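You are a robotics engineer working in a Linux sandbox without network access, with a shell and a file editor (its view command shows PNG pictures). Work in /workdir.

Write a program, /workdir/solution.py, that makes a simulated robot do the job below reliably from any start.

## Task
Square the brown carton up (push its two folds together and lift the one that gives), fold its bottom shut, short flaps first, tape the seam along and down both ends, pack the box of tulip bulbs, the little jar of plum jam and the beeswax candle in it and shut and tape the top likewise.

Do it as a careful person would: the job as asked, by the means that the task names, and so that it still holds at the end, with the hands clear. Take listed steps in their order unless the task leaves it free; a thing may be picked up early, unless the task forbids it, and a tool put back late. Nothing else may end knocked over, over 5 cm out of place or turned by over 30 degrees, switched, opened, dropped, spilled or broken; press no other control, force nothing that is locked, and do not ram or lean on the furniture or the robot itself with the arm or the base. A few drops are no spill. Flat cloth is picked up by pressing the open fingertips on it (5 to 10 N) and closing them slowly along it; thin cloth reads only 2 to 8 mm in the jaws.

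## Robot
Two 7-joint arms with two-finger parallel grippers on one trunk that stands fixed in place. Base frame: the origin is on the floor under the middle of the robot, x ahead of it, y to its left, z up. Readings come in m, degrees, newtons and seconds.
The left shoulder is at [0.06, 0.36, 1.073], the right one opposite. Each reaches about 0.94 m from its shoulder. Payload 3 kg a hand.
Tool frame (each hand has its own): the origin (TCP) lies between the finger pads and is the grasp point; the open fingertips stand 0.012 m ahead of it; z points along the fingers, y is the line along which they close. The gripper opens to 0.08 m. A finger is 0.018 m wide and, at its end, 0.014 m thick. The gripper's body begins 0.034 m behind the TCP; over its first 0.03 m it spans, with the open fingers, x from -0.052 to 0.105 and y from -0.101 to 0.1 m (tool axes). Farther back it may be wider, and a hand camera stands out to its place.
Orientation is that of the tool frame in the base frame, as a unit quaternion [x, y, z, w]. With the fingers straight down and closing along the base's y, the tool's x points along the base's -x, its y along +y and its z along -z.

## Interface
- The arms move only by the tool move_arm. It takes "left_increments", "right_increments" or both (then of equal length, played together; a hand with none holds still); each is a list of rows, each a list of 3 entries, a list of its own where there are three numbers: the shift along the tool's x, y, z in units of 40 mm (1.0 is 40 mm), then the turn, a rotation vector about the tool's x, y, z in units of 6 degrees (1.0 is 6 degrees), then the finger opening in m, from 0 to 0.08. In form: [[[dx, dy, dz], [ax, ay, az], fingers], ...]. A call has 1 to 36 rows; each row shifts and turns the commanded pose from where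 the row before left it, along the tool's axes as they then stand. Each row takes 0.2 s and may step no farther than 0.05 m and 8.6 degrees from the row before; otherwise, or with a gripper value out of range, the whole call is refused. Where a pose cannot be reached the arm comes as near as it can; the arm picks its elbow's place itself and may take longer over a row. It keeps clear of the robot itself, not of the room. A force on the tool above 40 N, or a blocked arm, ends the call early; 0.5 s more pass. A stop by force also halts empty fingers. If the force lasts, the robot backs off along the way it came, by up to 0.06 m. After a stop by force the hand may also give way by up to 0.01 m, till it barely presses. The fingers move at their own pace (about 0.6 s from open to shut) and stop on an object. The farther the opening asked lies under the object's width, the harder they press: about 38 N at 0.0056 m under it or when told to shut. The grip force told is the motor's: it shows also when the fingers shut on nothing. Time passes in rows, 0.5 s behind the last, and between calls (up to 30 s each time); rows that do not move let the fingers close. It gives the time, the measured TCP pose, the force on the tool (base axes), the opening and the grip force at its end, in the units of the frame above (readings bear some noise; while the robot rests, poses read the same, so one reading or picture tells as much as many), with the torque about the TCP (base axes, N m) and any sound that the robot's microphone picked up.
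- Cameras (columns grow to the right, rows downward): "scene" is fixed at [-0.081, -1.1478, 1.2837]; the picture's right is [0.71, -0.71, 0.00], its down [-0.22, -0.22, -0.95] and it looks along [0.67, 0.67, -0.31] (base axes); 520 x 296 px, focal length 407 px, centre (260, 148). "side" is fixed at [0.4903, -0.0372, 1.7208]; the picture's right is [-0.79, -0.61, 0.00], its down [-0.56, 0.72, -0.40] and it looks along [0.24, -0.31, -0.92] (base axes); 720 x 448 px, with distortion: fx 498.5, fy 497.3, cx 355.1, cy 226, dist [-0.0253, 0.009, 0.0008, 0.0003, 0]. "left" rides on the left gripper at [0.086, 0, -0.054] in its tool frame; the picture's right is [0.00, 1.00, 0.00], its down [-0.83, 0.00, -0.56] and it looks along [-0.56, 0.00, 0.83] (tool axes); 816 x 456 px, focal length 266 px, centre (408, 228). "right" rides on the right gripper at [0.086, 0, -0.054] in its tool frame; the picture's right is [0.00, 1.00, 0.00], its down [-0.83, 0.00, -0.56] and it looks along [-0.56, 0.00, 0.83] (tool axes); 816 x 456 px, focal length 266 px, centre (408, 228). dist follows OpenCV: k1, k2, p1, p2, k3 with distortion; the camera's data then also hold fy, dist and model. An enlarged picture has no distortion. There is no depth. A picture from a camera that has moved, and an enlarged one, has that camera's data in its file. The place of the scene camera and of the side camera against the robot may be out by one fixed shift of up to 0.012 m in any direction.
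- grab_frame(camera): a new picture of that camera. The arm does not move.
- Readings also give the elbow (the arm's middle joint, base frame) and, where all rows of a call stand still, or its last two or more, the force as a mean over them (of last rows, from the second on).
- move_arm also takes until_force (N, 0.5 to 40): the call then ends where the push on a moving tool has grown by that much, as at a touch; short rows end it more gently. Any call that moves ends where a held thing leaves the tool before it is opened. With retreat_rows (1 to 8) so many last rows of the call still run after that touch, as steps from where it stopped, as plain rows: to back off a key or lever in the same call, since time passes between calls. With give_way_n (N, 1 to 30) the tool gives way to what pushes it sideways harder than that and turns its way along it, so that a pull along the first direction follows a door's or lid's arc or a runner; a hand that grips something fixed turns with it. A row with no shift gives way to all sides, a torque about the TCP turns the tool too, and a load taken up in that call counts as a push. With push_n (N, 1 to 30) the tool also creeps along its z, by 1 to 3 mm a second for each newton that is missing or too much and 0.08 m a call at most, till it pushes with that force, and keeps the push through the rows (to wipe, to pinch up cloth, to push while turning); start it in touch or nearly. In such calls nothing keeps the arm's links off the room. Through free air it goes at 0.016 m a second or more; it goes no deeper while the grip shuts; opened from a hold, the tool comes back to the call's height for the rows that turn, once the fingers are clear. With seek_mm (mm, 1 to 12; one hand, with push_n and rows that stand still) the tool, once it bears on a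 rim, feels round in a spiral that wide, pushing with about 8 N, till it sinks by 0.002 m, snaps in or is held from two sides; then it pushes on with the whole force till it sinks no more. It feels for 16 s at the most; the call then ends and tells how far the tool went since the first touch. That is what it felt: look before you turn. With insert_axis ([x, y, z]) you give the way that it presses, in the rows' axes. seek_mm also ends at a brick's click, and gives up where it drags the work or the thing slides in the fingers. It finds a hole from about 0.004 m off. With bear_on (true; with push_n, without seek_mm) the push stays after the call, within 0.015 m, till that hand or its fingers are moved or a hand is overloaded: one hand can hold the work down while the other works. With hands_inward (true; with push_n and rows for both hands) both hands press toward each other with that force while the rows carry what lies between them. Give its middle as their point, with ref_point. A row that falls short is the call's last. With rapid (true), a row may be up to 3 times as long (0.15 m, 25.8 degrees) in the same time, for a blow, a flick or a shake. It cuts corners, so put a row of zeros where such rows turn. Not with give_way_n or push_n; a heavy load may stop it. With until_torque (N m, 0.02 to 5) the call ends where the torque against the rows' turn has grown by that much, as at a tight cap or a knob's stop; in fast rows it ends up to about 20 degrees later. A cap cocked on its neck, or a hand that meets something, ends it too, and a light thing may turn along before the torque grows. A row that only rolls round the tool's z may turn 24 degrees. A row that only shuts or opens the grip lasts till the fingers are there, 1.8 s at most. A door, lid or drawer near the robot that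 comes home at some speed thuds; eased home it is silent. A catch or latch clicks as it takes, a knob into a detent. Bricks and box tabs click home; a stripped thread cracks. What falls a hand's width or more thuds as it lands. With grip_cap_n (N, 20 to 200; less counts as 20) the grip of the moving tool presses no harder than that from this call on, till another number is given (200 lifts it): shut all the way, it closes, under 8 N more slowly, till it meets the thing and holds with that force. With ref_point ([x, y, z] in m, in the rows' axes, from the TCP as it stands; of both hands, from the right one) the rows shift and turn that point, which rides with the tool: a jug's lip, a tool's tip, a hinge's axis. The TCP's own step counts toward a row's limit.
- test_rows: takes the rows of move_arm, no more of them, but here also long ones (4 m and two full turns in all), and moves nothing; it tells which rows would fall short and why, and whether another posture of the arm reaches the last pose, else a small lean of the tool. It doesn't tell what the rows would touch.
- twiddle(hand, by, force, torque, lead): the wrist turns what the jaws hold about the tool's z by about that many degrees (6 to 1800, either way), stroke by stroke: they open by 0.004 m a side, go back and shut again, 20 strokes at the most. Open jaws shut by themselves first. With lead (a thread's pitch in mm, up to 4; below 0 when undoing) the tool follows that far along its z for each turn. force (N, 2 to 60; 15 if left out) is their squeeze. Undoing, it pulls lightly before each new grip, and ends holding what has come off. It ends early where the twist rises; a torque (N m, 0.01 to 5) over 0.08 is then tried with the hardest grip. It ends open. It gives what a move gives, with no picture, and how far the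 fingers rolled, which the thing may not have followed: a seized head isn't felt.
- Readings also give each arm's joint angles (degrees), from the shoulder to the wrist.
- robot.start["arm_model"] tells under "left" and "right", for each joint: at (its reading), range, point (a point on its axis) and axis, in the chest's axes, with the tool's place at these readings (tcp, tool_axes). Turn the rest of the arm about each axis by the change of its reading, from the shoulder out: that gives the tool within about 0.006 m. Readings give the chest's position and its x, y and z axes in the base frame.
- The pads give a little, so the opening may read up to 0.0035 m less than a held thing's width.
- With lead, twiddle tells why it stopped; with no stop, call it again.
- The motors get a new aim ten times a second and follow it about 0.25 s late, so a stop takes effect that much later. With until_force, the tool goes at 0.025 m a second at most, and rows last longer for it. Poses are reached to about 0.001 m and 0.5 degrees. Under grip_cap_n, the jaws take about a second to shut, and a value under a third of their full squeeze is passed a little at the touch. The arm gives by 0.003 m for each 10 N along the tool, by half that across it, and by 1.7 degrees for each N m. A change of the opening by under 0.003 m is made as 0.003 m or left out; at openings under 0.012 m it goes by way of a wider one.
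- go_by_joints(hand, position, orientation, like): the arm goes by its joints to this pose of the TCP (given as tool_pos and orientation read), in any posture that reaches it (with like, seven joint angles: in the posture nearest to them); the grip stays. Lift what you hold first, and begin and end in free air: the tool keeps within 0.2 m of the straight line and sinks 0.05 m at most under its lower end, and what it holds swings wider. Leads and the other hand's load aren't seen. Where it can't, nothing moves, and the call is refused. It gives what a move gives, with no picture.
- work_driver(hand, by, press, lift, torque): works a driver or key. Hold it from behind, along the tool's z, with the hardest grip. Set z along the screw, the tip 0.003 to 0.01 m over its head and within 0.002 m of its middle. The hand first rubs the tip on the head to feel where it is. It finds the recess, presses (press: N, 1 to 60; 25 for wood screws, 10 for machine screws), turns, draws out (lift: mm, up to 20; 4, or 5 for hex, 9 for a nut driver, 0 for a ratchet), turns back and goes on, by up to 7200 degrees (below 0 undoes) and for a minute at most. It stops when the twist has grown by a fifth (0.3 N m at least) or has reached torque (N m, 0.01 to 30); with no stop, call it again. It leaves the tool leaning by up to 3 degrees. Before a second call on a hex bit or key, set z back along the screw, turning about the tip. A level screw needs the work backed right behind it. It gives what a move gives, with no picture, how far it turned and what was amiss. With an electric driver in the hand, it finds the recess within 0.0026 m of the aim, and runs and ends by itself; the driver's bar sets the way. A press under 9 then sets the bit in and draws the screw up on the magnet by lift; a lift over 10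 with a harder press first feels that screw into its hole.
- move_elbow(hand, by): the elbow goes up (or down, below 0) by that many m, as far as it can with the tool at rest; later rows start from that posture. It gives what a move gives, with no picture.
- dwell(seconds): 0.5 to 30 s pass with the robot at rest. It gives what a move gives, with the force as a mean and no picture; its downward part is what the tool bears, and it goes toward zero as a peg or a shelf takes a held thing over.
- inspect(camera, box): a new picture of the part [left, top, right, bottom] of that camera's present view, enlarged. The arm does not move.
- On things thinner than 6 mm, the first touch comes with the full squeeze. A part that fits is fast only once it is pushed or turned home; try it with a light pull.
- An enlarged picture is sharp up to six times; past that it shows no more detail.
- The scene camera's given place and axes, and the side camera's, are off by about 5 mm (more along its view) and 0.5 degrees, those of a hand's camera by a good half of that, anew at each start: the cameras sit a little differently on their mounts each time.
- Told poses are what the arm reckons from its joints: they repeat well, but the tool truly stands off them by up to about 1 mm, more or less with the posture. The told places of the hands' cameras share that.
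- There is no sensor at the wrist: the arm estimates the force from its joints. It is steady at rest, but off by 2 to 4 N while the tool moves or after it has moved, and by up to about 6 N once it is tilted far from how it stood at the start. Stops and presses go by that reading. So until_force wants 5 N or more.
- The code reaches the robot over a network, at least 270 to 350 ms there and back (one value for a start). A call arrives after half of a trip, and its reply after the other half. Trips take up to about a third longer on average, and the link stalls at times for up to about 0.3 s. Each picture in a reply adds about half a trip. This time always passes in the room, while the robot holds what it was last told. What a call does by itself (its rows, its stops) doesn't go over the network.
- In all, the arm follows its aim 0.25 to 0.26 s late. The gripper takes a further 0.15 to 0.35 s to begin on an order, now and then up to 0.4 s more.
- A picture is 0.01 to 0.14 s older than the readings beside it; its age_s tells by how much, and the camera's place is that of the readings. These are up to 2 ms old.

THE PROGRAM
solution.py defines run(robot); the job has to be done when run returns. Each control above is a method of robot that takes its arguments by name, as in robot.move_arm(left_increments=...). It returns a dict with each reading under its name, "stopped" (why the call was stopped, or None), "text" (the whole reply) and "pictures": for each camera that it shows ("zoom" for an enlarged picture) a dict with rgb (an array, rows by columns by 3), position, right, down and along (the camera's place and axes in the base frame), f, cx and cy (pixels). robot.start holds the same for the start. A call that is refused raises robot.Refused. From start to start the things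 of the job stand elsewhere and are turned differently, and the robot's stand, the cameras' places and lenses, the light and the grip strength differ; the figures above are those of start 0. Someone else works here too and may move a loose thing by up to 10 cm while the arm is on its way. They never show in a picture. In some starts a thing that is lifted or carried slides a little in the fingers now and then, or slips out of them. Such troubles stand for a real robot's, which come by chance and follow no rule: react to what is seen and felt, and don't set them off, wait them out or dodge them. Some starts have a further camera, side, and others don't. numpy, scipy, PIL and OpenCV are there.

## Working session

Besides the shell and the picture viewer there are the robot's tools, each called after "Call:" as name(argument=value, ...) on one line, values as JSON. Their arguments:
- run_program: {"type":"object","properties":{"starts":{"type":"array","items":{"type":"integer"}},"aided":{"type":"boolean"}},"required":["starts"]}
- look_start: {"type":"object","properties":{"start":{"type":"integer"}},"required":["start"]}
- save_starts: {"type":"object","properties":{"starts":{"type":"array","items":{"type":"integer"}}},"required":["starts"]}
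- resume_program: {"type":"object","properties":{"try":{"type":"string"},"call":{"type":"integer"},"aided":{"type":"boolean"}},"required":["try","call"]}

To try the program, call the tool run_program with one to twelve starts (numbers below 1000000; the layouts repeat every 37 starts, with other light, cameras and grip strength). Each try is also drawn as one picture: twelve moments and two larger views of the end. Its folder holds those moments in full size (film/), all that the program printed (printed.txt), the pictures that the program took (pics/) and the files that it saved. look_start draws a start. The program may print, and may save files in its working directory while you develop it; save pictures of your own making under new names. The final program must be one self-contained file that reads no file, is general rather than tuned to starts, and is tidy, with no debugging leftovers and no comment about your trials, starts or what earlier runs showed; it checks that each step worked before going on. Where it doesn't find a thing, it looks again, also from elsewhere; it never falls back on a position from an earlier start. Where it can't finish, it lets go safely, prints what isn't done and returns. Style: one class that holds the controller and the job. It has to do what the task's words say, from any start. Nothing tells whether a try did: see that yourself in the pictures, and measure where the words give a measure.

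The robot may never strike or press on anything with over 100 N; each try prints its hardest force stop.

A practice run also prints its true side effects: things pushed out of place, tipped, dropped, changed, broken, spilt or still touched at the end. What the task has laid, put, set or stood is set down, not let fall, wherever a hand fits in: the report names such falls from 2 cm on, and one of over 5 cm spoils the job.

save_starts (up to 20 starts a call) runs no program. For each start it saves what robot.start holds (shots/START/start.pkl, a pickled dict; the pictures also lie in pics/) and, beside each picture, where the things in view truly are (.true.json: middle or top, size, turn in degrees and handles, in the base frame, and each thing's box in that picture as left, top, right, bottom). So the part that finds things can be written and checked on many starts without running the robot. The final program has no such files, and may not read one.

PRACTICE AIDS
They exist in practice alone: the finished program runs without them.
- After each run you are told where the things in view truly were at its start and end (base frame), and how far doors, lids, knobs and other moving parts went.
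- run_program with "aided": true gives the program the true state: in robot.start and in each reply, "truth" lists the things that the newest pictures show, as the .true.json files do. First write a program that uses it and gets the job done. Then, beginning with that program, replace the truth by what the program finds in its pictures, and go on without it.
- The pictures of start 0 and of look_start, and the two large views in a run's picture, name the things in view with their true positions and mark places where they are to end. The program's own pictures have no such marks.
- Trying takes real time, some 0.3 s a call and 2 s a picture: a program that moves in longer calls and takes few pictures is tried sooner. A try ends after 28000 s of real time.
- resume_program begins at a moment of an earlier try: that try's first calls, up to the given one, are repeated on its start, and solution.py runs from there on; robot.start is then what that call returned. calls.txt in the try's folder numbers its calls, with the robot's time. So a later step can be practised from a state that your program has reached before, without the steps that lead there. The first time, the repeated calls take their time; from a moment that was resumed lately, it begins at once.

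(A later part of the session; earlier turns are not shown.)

```bash
cd /workdir && ./lc - "stage 1" 70 150
```

```text
runs/088_start23 10:33
=== stage 1 recover call 131 real 3
#132 t378 travel>swing |L p(665 -14 1108) F(-1 -1 -0) g79.9 |R p(587 -260 1106) F(-0 -0 1) g79.9
SEE carton True best1 q0.47 L4462 (583 -81) -0.4 w86 [87 44 87 53] ERR(1.0 0.1) 0.5 w-1.2 [-1 -2 -2 0]
#135 t386 travel>swing |L p(550 -30 1101) F(0 0 -1) g79.9 |R p(550 -520 1100) F(0 2 1) g79.9
SEE tape gun NONE BAD true [0.811, -0.188, 0.797] y-85.0 t176
SEE box of tulip bulbs (599 -530) 181.0 tip0 e0.64 t0.32 ERR(0.4 -0.0) 1.0 tilt0 z21
SEE beeswax candle (581 -661) 180.0 tip0 e0.56 t0.27 ERR(2.1 -1.1) 0.0 tilt0 z27
SEE jar of plum jam (726 -523) 0.0 tip0 e0.48 t0.38 ERR(0.3 -0.7) -0.0 tilt0 z34
#138 t400 travel>swing |L p(700 -79 1100) F(-0 -1 0) g79.9 |R p(700 -418 1100) F(-1 1 0) g79.9
SEE tape gun (812 -189) 275.4 tip180 e0.43 t0.13 ERR(0.9 -1.3) 0.4 tilt176 z27
#141 t412 travel>swing |L p(451 300 1098) F(-0 1 1) g79.9
#142 t416 travel>swing |R p(801 -226 1010) F(1 2 1) g14.9
SEE tape gun (813 -189) -84.9 tip180 e0.42 t0.10 ERR(1.6 -0.7) 0.1 tilt176 z27
#144 t421 drag_gun>reach_for |R p(803 -225 900) F(1 3 1) g14.9
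SEE tape gun (813 -189) -85.1 tip180 e0.38 t0.18 ERR(1.9 -0.5) -0.1 tilt176 z27
#146 t428 drag_gun>reach_for |R p(802 -226 850) F(2 2 2) g14.9
#147 t430 recover_gun>drag_gun |R p(803 -226 843) F(1 -0 3) g14.9 STOP row 5 touch 
JUMP teal tape gun [0.813, -0.186, 0.799] -85.0 [0.724, -0.352, 0.799] -21.0 180
#148 t435 recover_gun>drag_gun |R p(762 -389 841) F(3 1 6) g15.1
#149 t437 survey>rise |R p(761 -388 1070) F(0 1 0) g14.9
#150 t440 travel>swing |L p(550 -30 1100) F(-0 0 0) g79.9 |R p(549 -519 1101) F(-1 1 1) g79.9
SEE tape gun (723 -351) 339.9 tip180 e0.46 t0.36 ERR(1.2 -0.1) 0.9 tilt176 z27
SEE box of tulip bulbs (599 -530) 180.6 tip0 e0.64 t0.33 ERR(0.2 0.2) 0.6 tilt0 z21
SEE beeswax candle (581 -661) 0.0 tip0 e0.56 t0.26 ERR(1.6 -1.2) 0.0 tilt0 z27
SEE jar of plum jam (726 -523) 0.0 tip0 e0.49 t0.38 ERR(-0.1 -0.5) -0.0 tilt0 z34
#153 t455 travel>swing |L p(450 300 1100) F(0 -0 1) g79.9
#154 t458 travel>swing |R p(599 -286 951) F(-0 0 2) g49.9
SEE tape gun (723 -351) -20.3 tip180 e0.44 t0.23 ERR(1.2 -0.3) 0.7 tilt176 z27
#156 t462 recover_gun>reach_for |R p(600 -287 841) F(1 1 1) g49.9
SEE tape gun (723 -351) -20.5 tip180 e0.40 t0.73 ERR(1.5 -0.4) 0.5 tilt176 z27
#158 t469 recover_gun>reach_for |R p(600 -287 792) F(-1 0 2) g49.9
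#159 t471 flip_gun>grip |R p(600 -287 791) F(-1 0 2) g22.1
JUMP teal tape gun [0.722, -0.351, 0.797] -20.0 [0.698, -0.307, 0.798] -26.0 174
#160 t474 recover_gun>flip_gun |R p(600 -287 951) F(-1 0 -0) g19.9 STOP row 11 held thing left the tool
#161 t478 recover_gun>flip_gun |R p(599 -287 1122) F(1 -0 -0) g0.0
#162 t486 travel>swing |R p(776 -337 1121) F(-0 2 1) g0.0
#163 t490 travel>swing |R p(837 -378 1121) F(0 3 0) g0.0
#164 t498 recover_gun>flip_gun |R p(576 -379 875) F(-0 0 2) g0.0
#165 t500 recover_gun>flip_gun |R p(562 -378 796) F(-1 0 0) g0.0
#166 t502 flip_gun>grip |R p(562 -378 796) F(-1 0 0) g49.9
#167 t504 survey>rise |R p(562 -378 1070) F(-0 1 2) g49.9
#168 t510 travel>swing |L p(550 -30 1100) F(0 1 0) g79.9 |R p(551 -520 1101) F(-1 1 0) g79.7
SEE tape gun (699 -296) 332.1 tip180 e0.41 t0.29 ERR(0.6 -0.8) 0.1 tilt176 z27
SEE box of tulip bulbs (599 -530) 180.7 tip0 e0.64 t0.32 ERR(0.4 0.2) 0.7 tilt0 z21
SEE beeswax candle (581 -660) 0.0 tip0 e0.57 t0.27 ERR(2.2 -0.3) 0.0 tilt0 z27
SEE jar of plum jam (726 -522) 0.0 tip0 e0.49 t0.38 ERR(-0.2 -0.5) -0.0 tilt0 z34
#171 t525 travel>swing |L p(449 300 1099) F(0 1 0) g79.9
#172 t529 travel>swing |R p(722 -323 1011) F(-0 1 1) g24.7
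SEE tape gun NONE BAD true [0.7, -0.287, 0.797] y-29.0 t175
FAILED (see printed) [10.3, -28.5, -1.5, 143.0, -0.4, 65.5, 9.3] [-47.9, 29.0, 55.0, 106.4, -18.0, 46.1, -32.8]
#175 t534 let_go>grip |R p(722 -323 1011) F(-1 1 1) g14.9
#176 t536 let_go>let_go |L p(449 300 1123) F(-0 1 0) g79.9 |R p(718 -327 1035) F(-0 1 1) g39.8
#177 t537 let_go>rise |R p(717 -328 1070) F(-1 0 1) g39.8
#178 t540 travel>swing |L p(584 48 1106) F(-1 1 -0) g79.9 |R p(582 -211 1107) F(1 0 0) g79.7
SEE carton True best1 q0.54 L4658 (574 -85) -6.0 w87 [86 45 84 53] ERR(0.1 0.0) -0.0 w0.3 [-2 -1 -4 1]
#181 t547 travel>swing |L p(550 -29 1101) F(-1 0 -2) g79.9 |R p(549 -520 1098) F(1 0 1) g79.7
SEE tape gun (701 -282) 330.3 tip180 e0.35 t0.29 ERR(-0.3 2.2) -0.7 tilt175 z27
SEE box of tulip bulbs (599 -530) 180.7 tip0 e0.64 t0.30 ERR(0.4 -0.4) 0.7 tilt0 z21
SEE beeswax candle (581 -661) 180.0 tip0 e0.58 t0.29 ERR(1.9 -1.1) 0.0 tilt0 z27
SEE jar of plum jam (726 -523) 0.0 tip0 e0.51 t0.37 ERR(-0.2 -1.1) -0.0 tilt0 z34
#184 t562 travel>swing |L p(450 300 1100) F(0 -0 -1) g79.9
#185 t566 travel>swing |L p(587 44 1108) F(-1 2 -1) g79.9 |R p(560 -214 1107) F(-0 -0 1) g79.7
SEE carton True best0 q0.53 L4655 (574 -85) -5.7 w87 [86 45 88 53] ERR(-0.2 -0.0) 0.2 w0.3 [-3 -1 -1 0]
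#188 t573 travel>swing |L p(551 -29 1101) F(-1 1 -0) g79.9 |R p(550 -520 1100) F(-0 0 0) g79.7
SEE tape gun (703 -274) 329.6 tip180 e0.34 t0.24 ERR(0.6 1.3) 0.6 tilt175 z27
SEE box of tulip bulbs (599 -530) 0.6 tip0 e0.64 t0.31 ERR(0.1 -0.1) 0.6 tilt0 z21
SEE beeswax candle (581 -661) 180.0 tip0 e0.57 t0.27 ERR(1.9 -1.1) 0.0 tilt0 z27
SEE jar of plum jam (726 -523) 0.0 tip0 e0.50 t0.39 ERR(-0.3 -0.6) -0.0 tilt0 z34
#191 t590 travel>swing |L p(449 300 1101) F(0 0 2) g79.9
#192 t594 travel>swing |R p(727 -302 1009) F(-1 2 1) g23.5
```

```bash
cd /workdir && ls && ls src && wc -l src/* && cat build.py
```

```text
build.py
e1.py
fl
k1.py
k2.py
k3.py
kin.py
lc
lg
lib0.py
mont.py
packopt.py
pics
po2.py
po3.py
po4.py
runs
shots
sm
solution.py
src
src_before_wiring
start0
tmp
truth.py
vis
viz.py
a_head.py
a_sight.py
a_start.py
b_motion.py
c_vision.py
d_job.py
y_probe.py
z_dev.py
  160 src/a_head.py
  244 src/a_sight.py
   22 src/a_start.py
  196 src/b_motion.py
  173 src/c_vision.py
  758 src/d_job.py
   13 src/y_probe.py
  113 src/z_dev.py
 1679 total
import sys,glob,argparse
p=argparse.ArgumentParser(); p.add_argument('--resume'); p.add_argument('--stage',type=int); p.add_argument('--last',type=int,default=99); p.add_argument('--first',type=int); p.add_argument('--final',action='store_true')
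a=p.parse_args()
src=''.join(open(f).read() for f in sorted(glob.glob('src/[a-y]_*.py')) if not (a.final and 'y_' in f))
if not a.final:
    saved=''
    if a.resume:
        d=glob.glob('runs/%s*'%a.resume)[0]; n,saved=open('%s/stage%d.txt'%(d,a.stage)).read().split(); print('resume',d.split('/')[1],'call',n)
    src+='\nSAVED=%r\nLAST=%d\nFIRST=%r\n'%(saved,a.last,a.first)+open('src/z_dev.py').read()
else:
    src=''.join(l for l in src.splitlines(True) if 'self.fits = ' not in l).replace('(*values, roll), edges, tint))','(*values, roll)))')+'\n\ndef run(robot):\n    CartonPacker(robot).work()\n'
open('solution.py','w').write(src); compile(src,'solution.py','exec')
```

```bash
cd /workdir && cat src/a_head.py src/a_sight.py src/a_start.py src/b_motion.py
```

```text
"""Makes up a flat carton, packs it and tapes it shut, with two arms and their hand cameras.

A pose is (position, rotation matrix, finger opening) of a tool in the base frame.
The carton's axes are `a` along its long walls and `n` across them.
"""
import copy
import itertools
import re
from functools import partial
from types import SimpleNamespace

import cv2
import numpy as np
from scipy.optimize import least_squares
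from scipy.spatial.transform import Rotation, Slerp

HANDS = ("left", "right")
UP = np.array([0.0, 0.0, 1.0])
TABLE = 0.77
TABLE_TOP = np.array([(x, y, TABLE) for x in np.arange(0.53, 0.96, 0.01) for y in np.arange(-0.84, 0.2, 0.01)])
OPEN = 0.08
TOO_HARD = 3                        # poses rated harder than this are out of reach or lack room
TIP = 0.012                         # the fingertips stand this far ahead of the TCP
# The outline of an open finger's black pad, as the hand's camera sees it; tool frame.
PAD = np.array([(7.6, 39, 10.8), (7.6, 49.7, 10.8), (7.6, 49.7, -5.5), (7.6, 47.1, -5.5),
                (-7.6, 47.1, -5.5), (-7.6, 39, -5.5), (-7.6, 39, 0.5)]) / 1000

# The carton: wall middles from its centre, flap length, card thickness, hinge heights.
HALF_A, HALF_N, FLAP, CARD = 0.1018, 0.0717, 0.071, 0.003
LONG_WALL, SHORT_WALL, WALL_HEIGHT, SLOT = 0.2, 0.14, 0.096, 0.0034
RIM_BOTTOM_UP, RIM_UPRIGHT, SHORT_DROP = 0.167, 0.098, 0.004
FLOOR = 0.0075
FLAPS = (0, 90, 180, 270)           # the flaps are named by their outward directions from a

# Places where both arms reach well.
FLAT_PLACE, FLAT_YAW = np.array([0.675, -0.19, TABLE]), -90.0
WORK_PLACE, STAND_YAW, TAPE_YAW = np.array([0.633, -0.135, TABLE]), -80.0, -18.0
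TURN_PLACE = np.array([0.70, -0.36, TABLE])     # here the gun is turned nose down
WORK_EDGE = -0.47                   # loose things wait to the right of this line

CARTON, TULIPS, JAR, CANDLE, GUN = "carton", "box of tulip bulbs", "jar of plum jam", "beeswax candle", "tape gun"
# Half length, half width, corner radius and height of each loose thing.
SHAPES = {TULIPS: (0.045, 0.026, 0.0, 0.042), JAR: (0.027, 0.027, 0.027, 0.068),
          CANDLE: (0.024, 0.024, 0.024, 0.054), GUN: (0.154, 0.063, 0.02, 0.058)}
# Their parts as seen: x, y, lowest and highest z, then the radius, or the half length and the half width.
PARTS = {TULIPS: [(0, 0, 0, 0.0416, 0.044, 0.0253)], CANDLE: [(0, 0, 0, 0.052, 0.0237)],
         JAR: [(0, 0, 0, 0.05, 0.0265), (0, 0, 0.055, 0.0665, 0.025)],
         GUN: [(-0.088, -0.0175, 0.017, 0.0425, 0.065, 0.0107), (0.036, 0.01, 0.053, 0.054, 0.0368),
               (0.036, 0.01, 0.005, 0.054, 0.0536), (0.1395, -0.049, 0.005, 0.055, 0.012)]}
PLATE = (0.0125, -0.009, 0.057, 0.058, 0.0525, 0.03)    # face down, the gun looks mirrored, with this on top
# Colours against the table's, as logarithms of red over green, green over blue and brightness, each with its spread.
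TINTS = {TULIPS: [((-0.75, 0.12, -0.6), (0.25, 0.2, 0.8))], GUN: [((-0.9, -0.4, -0.6), (0.3, 0.17, 0.8))],
         CANDLE: [((0.02, 0.54, -0.3), (0.15, 0.17, 0.6))],
         JAR: [((0.18, -0.25, -1.0), (0.2, 0.2, 0.4)), ((0.05, 0.4, -0.5), (0.1, 0.17, 0.35))]}
CARD_TINT = [((0.0, -0.11, -0.3), (0.07, 0.09, 0.12))]
# The hand is longer than the carton, so it goes in diagonally and tilted. For each good: its
# place along a and n, the hand's heading from a, its roll and pitch, and how deep it grips.
PACKING = {TULIPS: (0.049, 0.005, -61, 17, 22, 0.016), JAR: (-0.056, 0.031, 66, 17, 15, 0.020),
           CANDLE: (-0.044, -0.030, -67, -17, 14, 0.016)}

# How the gun can lie: for each roll about its length, the rise of its nose and the height of its middle.
GUN_RESTS = {0: (0, 0.029), 90: (6.4, 0.0455), 180: (4, 0.027), 270: (21.5, 0.0497)}
HANDLE = 0.024                                  # the width of the gun's handle
GUN_GRIP = np.array([-0.030, -0.017, 0.03])     # on the handle next to the roll, from the middle of the gun's foot
GUN_END = np.array([-0.138, 0.0175, 0.021])     # on the handle's end when it lies face down
GUN_LENGTH = 0.29                               # from there to the nose
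ROLLER = np.array([-0.171, -0.033, 0.0])        # the roller's axle from that grip; x runs to the handle's end
ROLLER_RADIUS, TAPE = 0.012, 0.048              # the tape's width
TAIL = 0.052                                    # the tape goes this far down the ends
CUTTING_LEAN = 38                               # at this lean the blade meets the tape on the near end
GUN_PITCH = 17.5                                # pitched so, the hand's camera braces the handle against the gun's weight


def unit(v):
    return np.asarray(v, float) / np.linalg.norm(v)


def turn(axis, degrees):
    return Rotation.from_rotvec(unit(axis) * np.radians(degrees)).as_matrix()


def heading(yaw):
    return np.array([np.cos(np.radians(yaw)), np.sin(np.radians(yaw)), 0.0])


def axes(yaw):
    return heading(yaw), heading(yaw + 90)


def wrap(degrees, period=360):
    return (degrees + period / 2) % period - period / 2


def frame(z, x):
    """The rotation whose z axis is z and whose x axis lies nearest to x."""
    z = unit(z)
    x = unit(x - z * (x @ z))
    return np.column_stack([x, np.cross(z, x), z])


def leaning(toward, lean, camera):
    """Fingers down, the wrist leaning `toward` a side by `lean` degrees, the camera on side `camera`."""
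    return frame(-UP * np.cos(np.radians(lean)) - toward * np.sin(np.radians(lean)), camera)


def by_tip(tip, rotation, gap):
    return tip - rotation[:, 2] * TIP, rotation, gap


def shifted(pose, by):
    return (pose[0] + by, *pose[1:])


def by_hand(left, right):
    """The list of poses of each hand that is given one pose or several."""
    return {hand: [way] if isinstance(way[0], np.ndarray) else list(way)
            for hand, way in zip(HANDS, (left, right)) if way is not None}


def together(*pairs):
    """From pairs of poses (left, right), the way of each hand; None for a hand without poses."""
    return [None if way[0] is None else way for way in zip(*pairs)]


def apart(left, right):
    """The two poses drawn apart till both hands have room to turn, or None where they have it."""
    lack = 0.25 - (left[0][1] - right[0][1])
    return (shifted(left, heading(90) * lack / 2), shifted(right, heading(-90) * lack / 2)) if lack > 0.03 else None


def spaced(first, last, step=10):
    return np.linspace(first, last, int(np.ceil(abs(last - first) / step)) + 1)


def angle_between(first, second):
    return np.degrees(Rotation.from_matrix(first.T @ second).magnitude())


def shape_of(name, roll):
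    """The shape of a thing that lies rolled by so many degrees about its length."""
    half_a, half_n, _, height = SHAPES[name]
    return (half_a, height / 2, 0.0, 2 * half_n) if roll % 180 else SHAPES[name]


def block_distance(points, middle, yaw, shape):
    """How far the points lie outside an upright block with rounded corners."""
    half_a, half_n, radius, height = shape
    local = np.abs((points - middle) @ np.column_stack(axes(yaw))) - [half_a - radius, half_n - radius]
    sideways = np.linalg.norm(np.maximum(local, 0), axis=-1) + np.minimum(local.max(-1), 0) - radius
    return np.maximum(sideways, points[..., 2] - TABLE - height)


def hand_underside(gap):
    """Points of the hand that could meet something below it, in the tool frame."""
    fingers = [(x, s * (gap / 2 + y), z) for x in (-0.009, 0.009) for s in (-1, 1)
               for y, z in ((0, TIP), (0.014, TIP), (0.025, -0.021))]
    body = [(x, y, -0.034) for x in (-0.02, 0.02) for y in np.linspace(-0.102, 0.102, 9)]
    fittings = [(x, y, -0.043) for x in (-0.052, 0.075, 0.103) for y in (-0.02, 0.02)]
    wrist = [heading(yaw) * 0.055 + UP * z for yaw in range(0, 360, 45) for z in (-0.12, -0.19, -0.26)]
    return np.array(fingers + body + fittings + wrist)


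# A box is its middle and three half axes. A figure is a function of some values, the first three of
# them x, y and yaw, and of the eye's place; it gives a thing's edges as lines, and the boxes that hide them.
BOX_EDGES = np.array([[np.roll([end, u, v], axis) for end in (-1, 1)] for axis in range(3) for u in (-1, 1) for v in (-1, 1)])
OPPONENTS = np.array([[1, -1, 0], [0, 1, -1], [1 / 3, 1 / 3, 1 / 3]], np.float32).T
FAINT = 0.02                        # the slope of an edge that just counts
CHANCE = 0.15                       # this share of a figure lies on some edge anyway


def box_lines(boxes):
    return (boxes[:, None, None, 0] + np.einsum("eci,bij->becj", BOX_EDGES, boxes[:, 1:])).reshape(-1, 2, 3)


def drum_lines(middle, half_axis, radius, eye):
    """The outline of a cylinder: its nearer end, and its flanks with the arc between them."""
    half_axis = half_axis * np.sign(half_axis @ (eye - middle))
    side = unit(np.cross(half_axis, eye - middle))
    front = unit(np.cross(side, half_axis))
    flank = np.arccos(min(1.0, radius / (front @ (eye - middle))))
    near, far = [middle + half_axis * end + radius * (np.outer(np.cos(angles), front) + np.outer(np.sin(angles), side))
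                 for end, angles in ((1, np.linspace(-np.pi, np.pi, 29)), (-1, np.linspace(-flank, flank, 13)))]
    rest = np.vstack([far[0] + 2 * half_axis, far, far[-1] + 2 * half_axis])
    return np.vstack([np.stack([way[:-1], way[1:]], axis=1) for way in (near, rest)])


def make_view(picture, eye, hidden):
    """A picture made ready for fitting. `hidden` lists point sets whose hulls block the sight."""
    view = SimpleNamespace(eye=eye, axes=np.column_stack([picture[key] for key in ("right", "down", "along")]),
                           f=picture["f"], centre=np.array([picture["cx"], picture["cy"]]) - 0.5)
    free = np.pad(np.ones(np.subtract(picture["rgb"].shape[:2], (32, 4)), np.float32), ((2, 30), (2, 2)))
    for points in hidden:
        cv2.fillConvexPoly(free, cv2.convexHull(project(view, points).astype(np.int32)), 0.0)
    view.free = free
    view.tints = np.log(cv2.GaussianBlur(picture["rgb"].astype(np.float32), (0, 0), 0.8) + 15) @ OPPONENTS
    pixels = project(view, TABLE_TOP[::7])
    wood = sample(view.tints, pixels[sample(free, pixels) > 0])
    if len(wood):
        view.tints -= np.median(wood[wood[:, 2] >= np.percentile(wood[:, 2], 65)], axis=0)
    view.slopes = dx, dy = [cv2.Sobel(view.tints, -1, x, 1 - x, scale=1 / 8) * free[..., None] for x in (1, 0)]
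    # Edges by their doubled direction: so clutter cancels out, and they can be blurred.
    edges = np.dstack([(dy * dy - dx * dx).sum(2), -2 * (dx * dy).sum(2)]) / ((dx * dx + dy * dy).sum(2, keepdims=True) + FAINT ** 2)
    blurred = [cv2.GaussianBlur(edges, (0, 0), sigma) for sigma in (0.5, 3, 10)]
    view.fine, view.coarse = blurred[0] - blurred[2], 1.6 * (blurred[1] - blurred[2])
    return view


def project(view, points):
    local = (points - view.eye) @ view.axes
    return np.clip(local[..., :2] / np.maximum(local[..., 2:], 1e-4) * view.f + view.centre, -5000, 5000)


def sample(image, pixels):
    column, row = np.moveaxis((pixels + 0.5).astype(int), -1, 0)
    return image[np.clip(row, 0, image.shape[0] - 1), np.clip(column, 0, image.shape[1] - 1)]


def in_sight(eye, points, boxes):
    inverse, size = np.linalg.inv(boxes[:, 1:]), 1 - 0.0002 / np.linalg.norm(boxes[:, None, 1:], axis=3)
    start, ray = (points - boxes[:, None, 0]) @ inverse, (eye - points) @ inverse + 1e-12
    first, second = (-size - start) / ray, (size - start) / ray
    return ~(np.maximum(np.minimum(first, second).max(2), 0) < np.maximum(first, second).min(2)).any(0)


def cut(lines, pieces):
    """The ends of the pieces (line numbers, where along them) of these lines."""
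    index, parts = pieces
    return lines[index, :1] + parts[..., None] * (lines[index, 1:] - lines[index, :1])


def seen_pieces(eye, lines, boxes, spacing=0.02):
    """Divides the lines into pieces that span `spacing` radians, and keeps those that no box hides."""
    counts = np.ceil(np.linalg.norm(lines[:, 1] - lines[:, 0], axis=1) / np.linalg.norm(lines.mean(1) - eye, axis=1) / spacing).astype(int)
    index = np.repeat(np.arange(len(lines)), counts)
    parts = ((np.arange(len(index)) - np.repeat(np.cumsum(counts) - counts, counts))[:, None] + [0, 1]) / counts[index, None]
    keep = in_sight(eye, cut(lines, (index, parts)).mean(1), boxes)
    return index[keep], parts[keep]


def support(view, edges, ends):
    """How many pixels of the pieces lie on like edges, and how many are in view."""
    pixels = project(view, ends)
    middle, (dx, dy) = pixels.mean(-2), np.moveaxis(pixels[..., 1, :] - pixels[..., 0, :], -1, 0)
    found, length = sample(edges, middle), np.hypot(dx, dy) + 1e-6
    along = (found[..., 0] * (dx * dx - dy * dy) + found[..., 1] * 2 * dx * dy) / length
    return (np.array([along, length]) * sample(view.free, middle)).sum(-1)


def outline(view, figure, values, spacing=0.02):
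    lines, boxes = figure(values, view.eye)
    return cut(lines, seen_pieces(view.eye, lines, boxes, spacing))


def rating(views, figure, values):
    return sum(support(view, view.fine, outline(view, figure, values)) for view in views)


def scan(views, figure, values, index, options, part=slice(None)):
    """The values with the best of the options at this index, judged by the part of the figure's lines that moves."""
    lines, boxes = figure(values, None)
    others, judges = np.delete(lines, part, axis=0), [copy.copy(view) for view in views]
    for view in judges:                 # edges that the rest of the figure explains are left out
        taken = project(view, cut(others, seen_pieces(view.eye, others, boxes))).astype(np.int32)
        view.free = cv2.polylines(view.free.copy(), taken, False, 0.0, 5)

    def score(trial):
        lines, boxes = figure(trial, None)
        found, length = sum(support(view, view.coarse, cut(lines[part], seen_pieces(view.eye, lines[part], boxes, 0.04))) for view in judges)
        return found - CHANCE * length - min(30, abs(trial[index] - values[index]))

    trials = np.tile(values, (len(options), 1))
    trials[:, index] = options
    return max([values, *trials], key=score)


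def peaks(places, scores, count, distance):
    """The best few of the places (x, y, yaw) that lie apart."""
    found = []
    for _ in range(count):
        found.append(places[scores.argmax()])
        scores = np.where(np.linalg.norm((places - found[-1]) * [1, 1, 0.002], axis=1) < distance, -np.inf, scores)
    return found


def slide(views, figure, values, reach, twists, count, step):
    """The few places round that of `values` where the figure fits best."""
    offsets = np.arange(-(reach // step), reach // step + 1) * step
    shifts = np.array([(x, y, 0) for x in offsets for y in offsets if np.hypot(x, y) <= reach])
    turned = [np.r_[values[:2], values[2] + twist, values[3:]] for twist in twists]
    scores = [sum(support(view, view.coarse, outline(view, figure, trial, 6 * step) + shifts[:, None, None])[0] for view in views) for trial in turned]
    places = np.vstack([trial[:3] + shifts for trial in turned])
< truncated lines 292-356 >
...gh, *size in PARTS[name] + [PLATE] * (roll == 180)]


def thing_figure(name, roll, floor, hiding):
    def figure(values, eye):
        parts = thing_parts(name, roll, values, floor)
        lines = [drum_lines(box[0], box[3], np.linalg.norm(box[1]), eye) if is_round else box_lines(box[None]) for box, is_round in parts]
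        return np.vstack(lines), np.array([box for box, is_round in parts if not is_round] + list(hiding)).reshape(-1, 4, 3)

    return figure


def filling(boxes):
    cube = np.array(list(itertools.product((-0.65, 0, 0.65), (-0.65, 0, 0.65), (-0.5, 0.5))))
    return np.vstack([box[0] + cube @ box[1:] for box in boxes])


def tint_share(views, tints, points):
    """For each set of points, the share of them that has one of these tints."""
    found = seen = 0
    for view in views:
        pixels = project(view, points)
        colours, free = sample(view.tints, pixels), sample(view.free, pixels)
        likeness = np.max([np.exp(-(((colours - np.float32(mean)) / np.float32(spread)) ** 2).sum(-1) / 2) for mean, spread in tints], axis=0)
        found, seen = found + (likeness * free).sum(-1), seen + free.sum(-1)
    return found / (seen + 0.1 * points.shape[-2])


def patches(views, tints, boxes, feet, yaws, count):
    """The few places where boxes, given at the origin, show these tints and their surroundings do not."""
    ring = np.array([boxes[0][0] + unit(way) * (np.abs(boxes[0][1:] @ unit(way)).sum() + 0.012) for way in map(heading, range(0, 360, 45))])
    ring[:, 2] = TABLE
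    places = np.array([np.c_[feet[:, :2], np.full(len(feet), yaw)] for yaw in yaws]).reshape(-1, 3)
    inner, outer = [np.concatenate([tint_share(views, tints, points @ turn(UP, yaw).T + feet[:, None] * (1, 1, 0)) for yaw in yaws])
                    for points in (filling(boxes), ring)]
    return peaks(places, inner - 0.7 * outer, count, 0.04)


def circles(views, box, feet, count):
    """The few places where the round top of a part, given at the origin, shows."""
    places, top = feet * (1, 1, 0), drum_lines(box[0], box[3], np.linalg.norm(box[1]), np.ones(3))[:28]
    found, length = sum(support(view, view.coarse, top + places[:, None, None]) for view in views)
    return peaks(places, found / (length + 60), count, 0.04)


def finger_hull(side, gap):
    """Points round one finger, in the tool frame."""
    return np.array([(x, side * (gap / 2 + y), z) for x in (-0.012, 0.012)
                     for y, z in ((-0.003, 0.014), (0.017, 0.014), (-0.003, -0.01), (0.034, -0.025), (0.003, -0.036), (0.034, -0.036))])


class CartonPacker:
    """The controller and the job. A step that fails raises RuntimeError."""

    def __init__(self, robot):
        self.robot = robot
        self.state = robot.start
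        self.arms = {hand: self.arm_model(hand) for hand in HANDS}
        self.aim = {hand: (*self.pose(hand), OPEN) for hand in HANDS}
        self.held = None                # what the right hand holds
        self.grasp = None, 0, 0.0       # what it took last, at what pitch and depth
        self.homes = {}                 # where each thing was first taken from
        self.things = {}                # name: (middle of its foot, yaw)
        self.rolls = dict.fromkeys(SHAPES, 0)   # how far a fall has rolled it over
        self.packed = set()
        self.middle = self.yaw = None   # the carton's foot
        self.wall = 2.0                 # the angle between its walls
        self.rim = None                 # height of the upper long flaps' hinges
        self.flaps = {}                 # the upper flaps' angles by outward direction; inward is positive
        self.views = []                 # the newest views of the carton
        self.mount = {hand: (self.state["pictures"][hand]["position"] - self.pose(hand)[0]) @ self.pose(hand)[1] for hand in HANDS}

    # ---------------------------------------------------------------- arms

    def arm_model(self, hand):
        model, chest = self.state["arm_model"][hand], np.array(self.state["chest position"])
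        ends = np.radians(model["range"]).T
        ends[0, 3] = np.radians(22)     # the robot does not stretch its elbow any further
        return {"at": np.radians(model["at"]), "range": ends,
                "point": np.array(model["point"]) + chest, "axis": np.array([unit(x) for x in model["axis"]]),
                "tcp": np.array(model["tcp"]) + chest,
                "tool": Rotation.from_matrix(np.array(model["tool_axes"]).T).as_matrix()}

    def pose(self, hand):
        return (np.array(self.state[hand + "_tool_pos"], float),
                Rotation.from_quat(self.state[hand + "_orientation"]).as_matrix())

    def force(self, hand):
        return np.array(self.state[hand + "_wrist_force"], float)

    def gap(self, hand):
        return self.state[hand + "_finger_gap"]

    def joints(self, hand):
        return np.radians(self.state[hand + "_joint angles"])

    def forward(self, hand, joints):
        """The tool's position and rotation at these joint angles, and the Jacobian."""
        arm = self.arms[hand]
        turns = Rotation.from_rotvec(arm["axis"] * (joints - arm["at"])[:, None]).as_matrix()
        rotation, shift = np.eye(3), np.zeros(3)
        points, directions = np.zeros((7, 3)), np.zeros((7, 3))
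        for i in range(7):
            points[i], directions[i] = rotation @ arm["point"][i] + shift, rotation @ arm["axis"][i]
            shift = shift + rotation @ (arm["point"][i] - turns[i] @ arm["point"][i])
            rotation = rotation @ turns[i]
        tcp = rotation @ arm["tcp"] + shift
        return tcp, rotation @ arm["tool"], np.vstack([np.cross(directions, tcp - points).T, 0.3 * directions.T])

    def solve(self, hand, pose, joints, rounds=40):
        """Joint angles for the pose, away from the joints' ends, and how strained they are."""
        low, high = self.arms[hand]["range"]
        for left in range(rounds, 0, -1):
            position, rotation, jacobian = self.forward(hand, joints)
            error = np.r_[pose[0] - position, 0.3 * Rotation.from_matrix(pose[1] @ rotation.T).as_rotvec()]
            inverse = jacobian.T @ np.linalg.inv(jacobian @ jacobian.T + 2e-4 * np.eye(6))
            change = inverse @ error
            if left > 8:
                pull = -0.6 * ((2 * joints - low - high) / (high - low)) ** 5
                pull[2] -= 0.08 * joints[2]
                change += pull - inverse @ (jacobian @ pull)
            joints = np.clip(joints + change * min(1, 0.3 / (np.abs(change).max() + 1e-9)), low, high)
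        strain = np.sum(((2 * joints - low - high) / (high - low)) ** 6) + 0.1 * abs(joints[2]) + 0.3 * (joints[5] < 0)
        return joints, strain + 1000 * np.linalg.norm(error)

    def posture(self, hand, pose, then=(), forearm=(0, 80, -80)):
        """The least strained posture for the pose, from which the poses `then` can be followed."""
        reach = pose[0] - self.arms[hand]["point"][0]
        swing = np.degrees(np.arctan2(reach[1], reach[0])) * self.arms[hand]["axis"][0, 2]
        options = []
        for twist, roll in itertools.product(forearm, (-45, 60, -150)):
            first, strain = self.solve(hand, pose, np.radians([swing, 30, 0, 100, twist, 60, roll]))
            joints = first
            for later in then if strain < 3 else ():
                joints, later_strain = self.solve(hand, later, joints, 20)
                strain = max(strain, later_strain)
            options.append((strain, first))
        return min(options, key=lambda option: option[0])

    @staticmethod
    def rows_between(start, end, step, spin):
        return max(np.linalg.norm(end[0] - start[0]) / step, angle_between(start[1], end[1]) / spin)

    def move(self, left=None, right=None, step=0.04, spin=8.0, settle=0, slack=0.004, **options):
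        """Straight moves through a pose or a list of poses for each hand, the hands in step.

        A row goes `step` m and `spin` degrees at most, and a stretched arm may fall short by `slack`.
        Returns whether it ended at an asked-for touch.
        """
        given = by_hand(left, right)
        length = max(map(len, given.values()))
        ways = {hand: [self.aim[hand]] + way + way[-1:] * (length - len(way)) for hand, way in given.items()}
        path = {hand: [] for hand in ways}
        for i in range(length):
            count = max(1, int(np.ceil(max(self.rows_between(*way[i:i + 2], step, spin) for way in ways.values()) - 1e-6)))
            for hand, way in ways.items():
                (start, rotation, _), (end, final, gap) = way[i:i + 2]
                twist = Rotation.from_matrix(rotation.T @ final).as_rotvec()
                path[hand] += [(start + (end - start) * part, rotation @ Rotation.from_rotvec(twist * part).as_matrix(), gap)
                               for part in np.arange(1, count + 1) / count]
        return self.play({hand: poses + poses[-1:] * settle for hand, poses in path.items()}, slack, options)

    def rows(self, hand, poses):
        return [[(before[1].T @ (after[0] - before[0]) / 0.04).tolist(),
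                 (np.degrees(Rotation.from_matrix(before[1].T @ after[1]).as_rotvec()) / 6).tolist(), float(after[2])]
                for before, after in zip([self.aim[hand]] + poses, poses)]

    def in_reach(self, hand, poses):
        return "fall short" not in self.robot.test_rows(**{hand + "_increments": self.rows(hand, poses)})["text"]

    def play(self, path, slack, options):
        total = len(next(iter(path.values())))
        for first in range(0, total, 36):
            rows = {hand + "_increments": self.rows(hand, poses[first:first + 36]) for hand, poses in path.items()}
            self.state = self.robot.move_arm(**rows, **options)
            text, stop = self.state["text"], self.state["stopped"]
            self.aim.update({hand: poses[first:first + 36][-1] for hand, poses in path.items()})
            if stop:
                self.take_stock(HANDS)
                if "as was asked" in stop:
                    return True
                if "left the tool" in stop and self.held is None:
                    done = first + int(re.search(r"row (\d+)", stop).group(1)) - 1
                    return self.move(**{hand: poses[min(done, total - 1):] for hand, poses in path.items()}, **options)
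                raise RuntimeError(stop)
            if "out of reach" in text:
                short = max(np.linalg.norm(self.pose(hand)[0] - self.aim[hand][0]) for hand in path)
                self.take_stock([hand for hand in path if hand + " hand out of reach" in text])
                if short > slack:
                    raise RuntimeError("a pose was out of reach")
        return False

    def take_stock(self, hands):
        """Counts further moves from where the hands really are."""
        self.aim.update({hand: (*self.pose(hand), self.aim[hand][2]) for hand in hands})

    def hover(self, left=None, right=None, step=0.03, **options):
        """A move that ends at rest in free air, where the aim is set right; a load bends the wrist, though."""
        self.move(left, right, step, settle=1, **options)
        for hand in by_hand(left, right):
            position, rotation = self.pose(hand)
            self.aim[hand] = position, self.aim[hand][1] if hand == "right" and self.held else rotation, self.aim[hand][2]

    def travel(self, left=None, right=None, pace=1.0):
        """A move through free air; two hands keep far enough apart to turn.

        Of a list of poses it goes to the first, in a posture that suits the others as well.
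        """
        ways = by_hand(left, right)
        start = len(ways) == 2 and apart(self.aim["left"], self.aim["right"])
        end = len(ways) == 2 and apart(ways["left"][0], ways["right"][0])
        if start:
            self.move(*start, slack=0.05)
        if end:
            self.swing({hand: [pose] + ways[hand] for hand, pose in zip(HANDS, end)}, pace)
            self.hover(ways["left"][0], ways["right"][0], slack=0.03)
        else:
            self.swing(ways, pace)

    def swing(self, ways, pace):
        """Goes along the joints, so that the wrists wind the right way round."""
        parts, curves, postures, count = np.linspace(0, 1, 25), {}, {}, 2
        for hand, (goal, *then) in ways.items():
            start, end = self.joints(hand), self.posture(hand, goal, then)[1]
            positions, rotations, _ = map(np.array, zip(*[self.forward(hand, start + (end - start) * part) for part in parts]))
            for pose, index, share in ((self.aim[hand], 0, 1 - parts), (goal, -1, parts)):
                positions += np.outer(share, pose[0] - positions[index])
                twist = Rotation.from_matrix(pose[1] @ rotations[index].T).as_rotvec()
                rotations = Rotation.from_rotvec(np.outer(share, twist)).as_matrix() @ rotations
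            positions[:, 2] = np.maximum(positions[:, 2], np.linspace(positions[0, 2], positions[-1, 2], 25))
            poses = list(zip(positions, rotations))
            rows = max(self.rows_between(*pair, 0.05 * pace, 8.5 * pace) for pair in zip(poses, poses[1:]))
            count = max(count, int(np.ceil(25 * rows)))
            curves[hand], postures[hand] = (positions, Slerp(parts, Rotation.from_matrix(rotations)), goal[2]), end
        times = np.linspace(0, 1, count + 1)[1:]
        try:
            self.hover(step=0.05, spin=8.59, slack=0.03, **{
                hand: [(np.array([np.interp(t, parts, column) for column in positions.T]), slerp(t).as_matrix(), gap) for t in times]
                for hand, (positions, slerp, gap) in curves.items()})
        except RuntimeError:
            if self.state["stopped"]:
                raise
            for hand, way in ways.items():
                self.by_joints(hand, way[0], postures[hand])

    def by_joints(self, hand, pose, joints):
        """The robot's own way to a pose and a posture."""
        self.state = self.robot.go_by_joints(hand=hand, position=pose[0].tolist(), like=np.degrees(joints).tolist(),
                                             orientation=Rotation.from_matrix(pose[1]).as_quat().tolist())
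        self.take_stock([hand])
        if self.state["stopped"]:
            raise RuntimeError(self.state["stopped"])

    def grip(self, hand, gap, **options):
        self.move(**{hand: (*self.aim[hand][:2], gap)}, **options)

    def rise(self, height, hands=HANDS):
        """Lifts the hands straight up till their TCPs are this high over the table, or the arms are stretched."""
        lifts = {hand: TABLE + height - self.aim[hand][0][2] for hand in hands}
        ways = {hand: shifted(self.aim[hand], UP * lift) for hand, lift in lifts.items() if lift > 0.005}
        if ways:
            self.move(**ways, slack=1.0)

    @staticmethod
    def rest_pose(hand):
        position = {"left": [0.45, 0.30, TABLE + 0.33], "right": [0.53, -0.48, TABLE + 0.33]}[hand]
        return np.array(position), frame(-UP, heading(180)), OPEN
```

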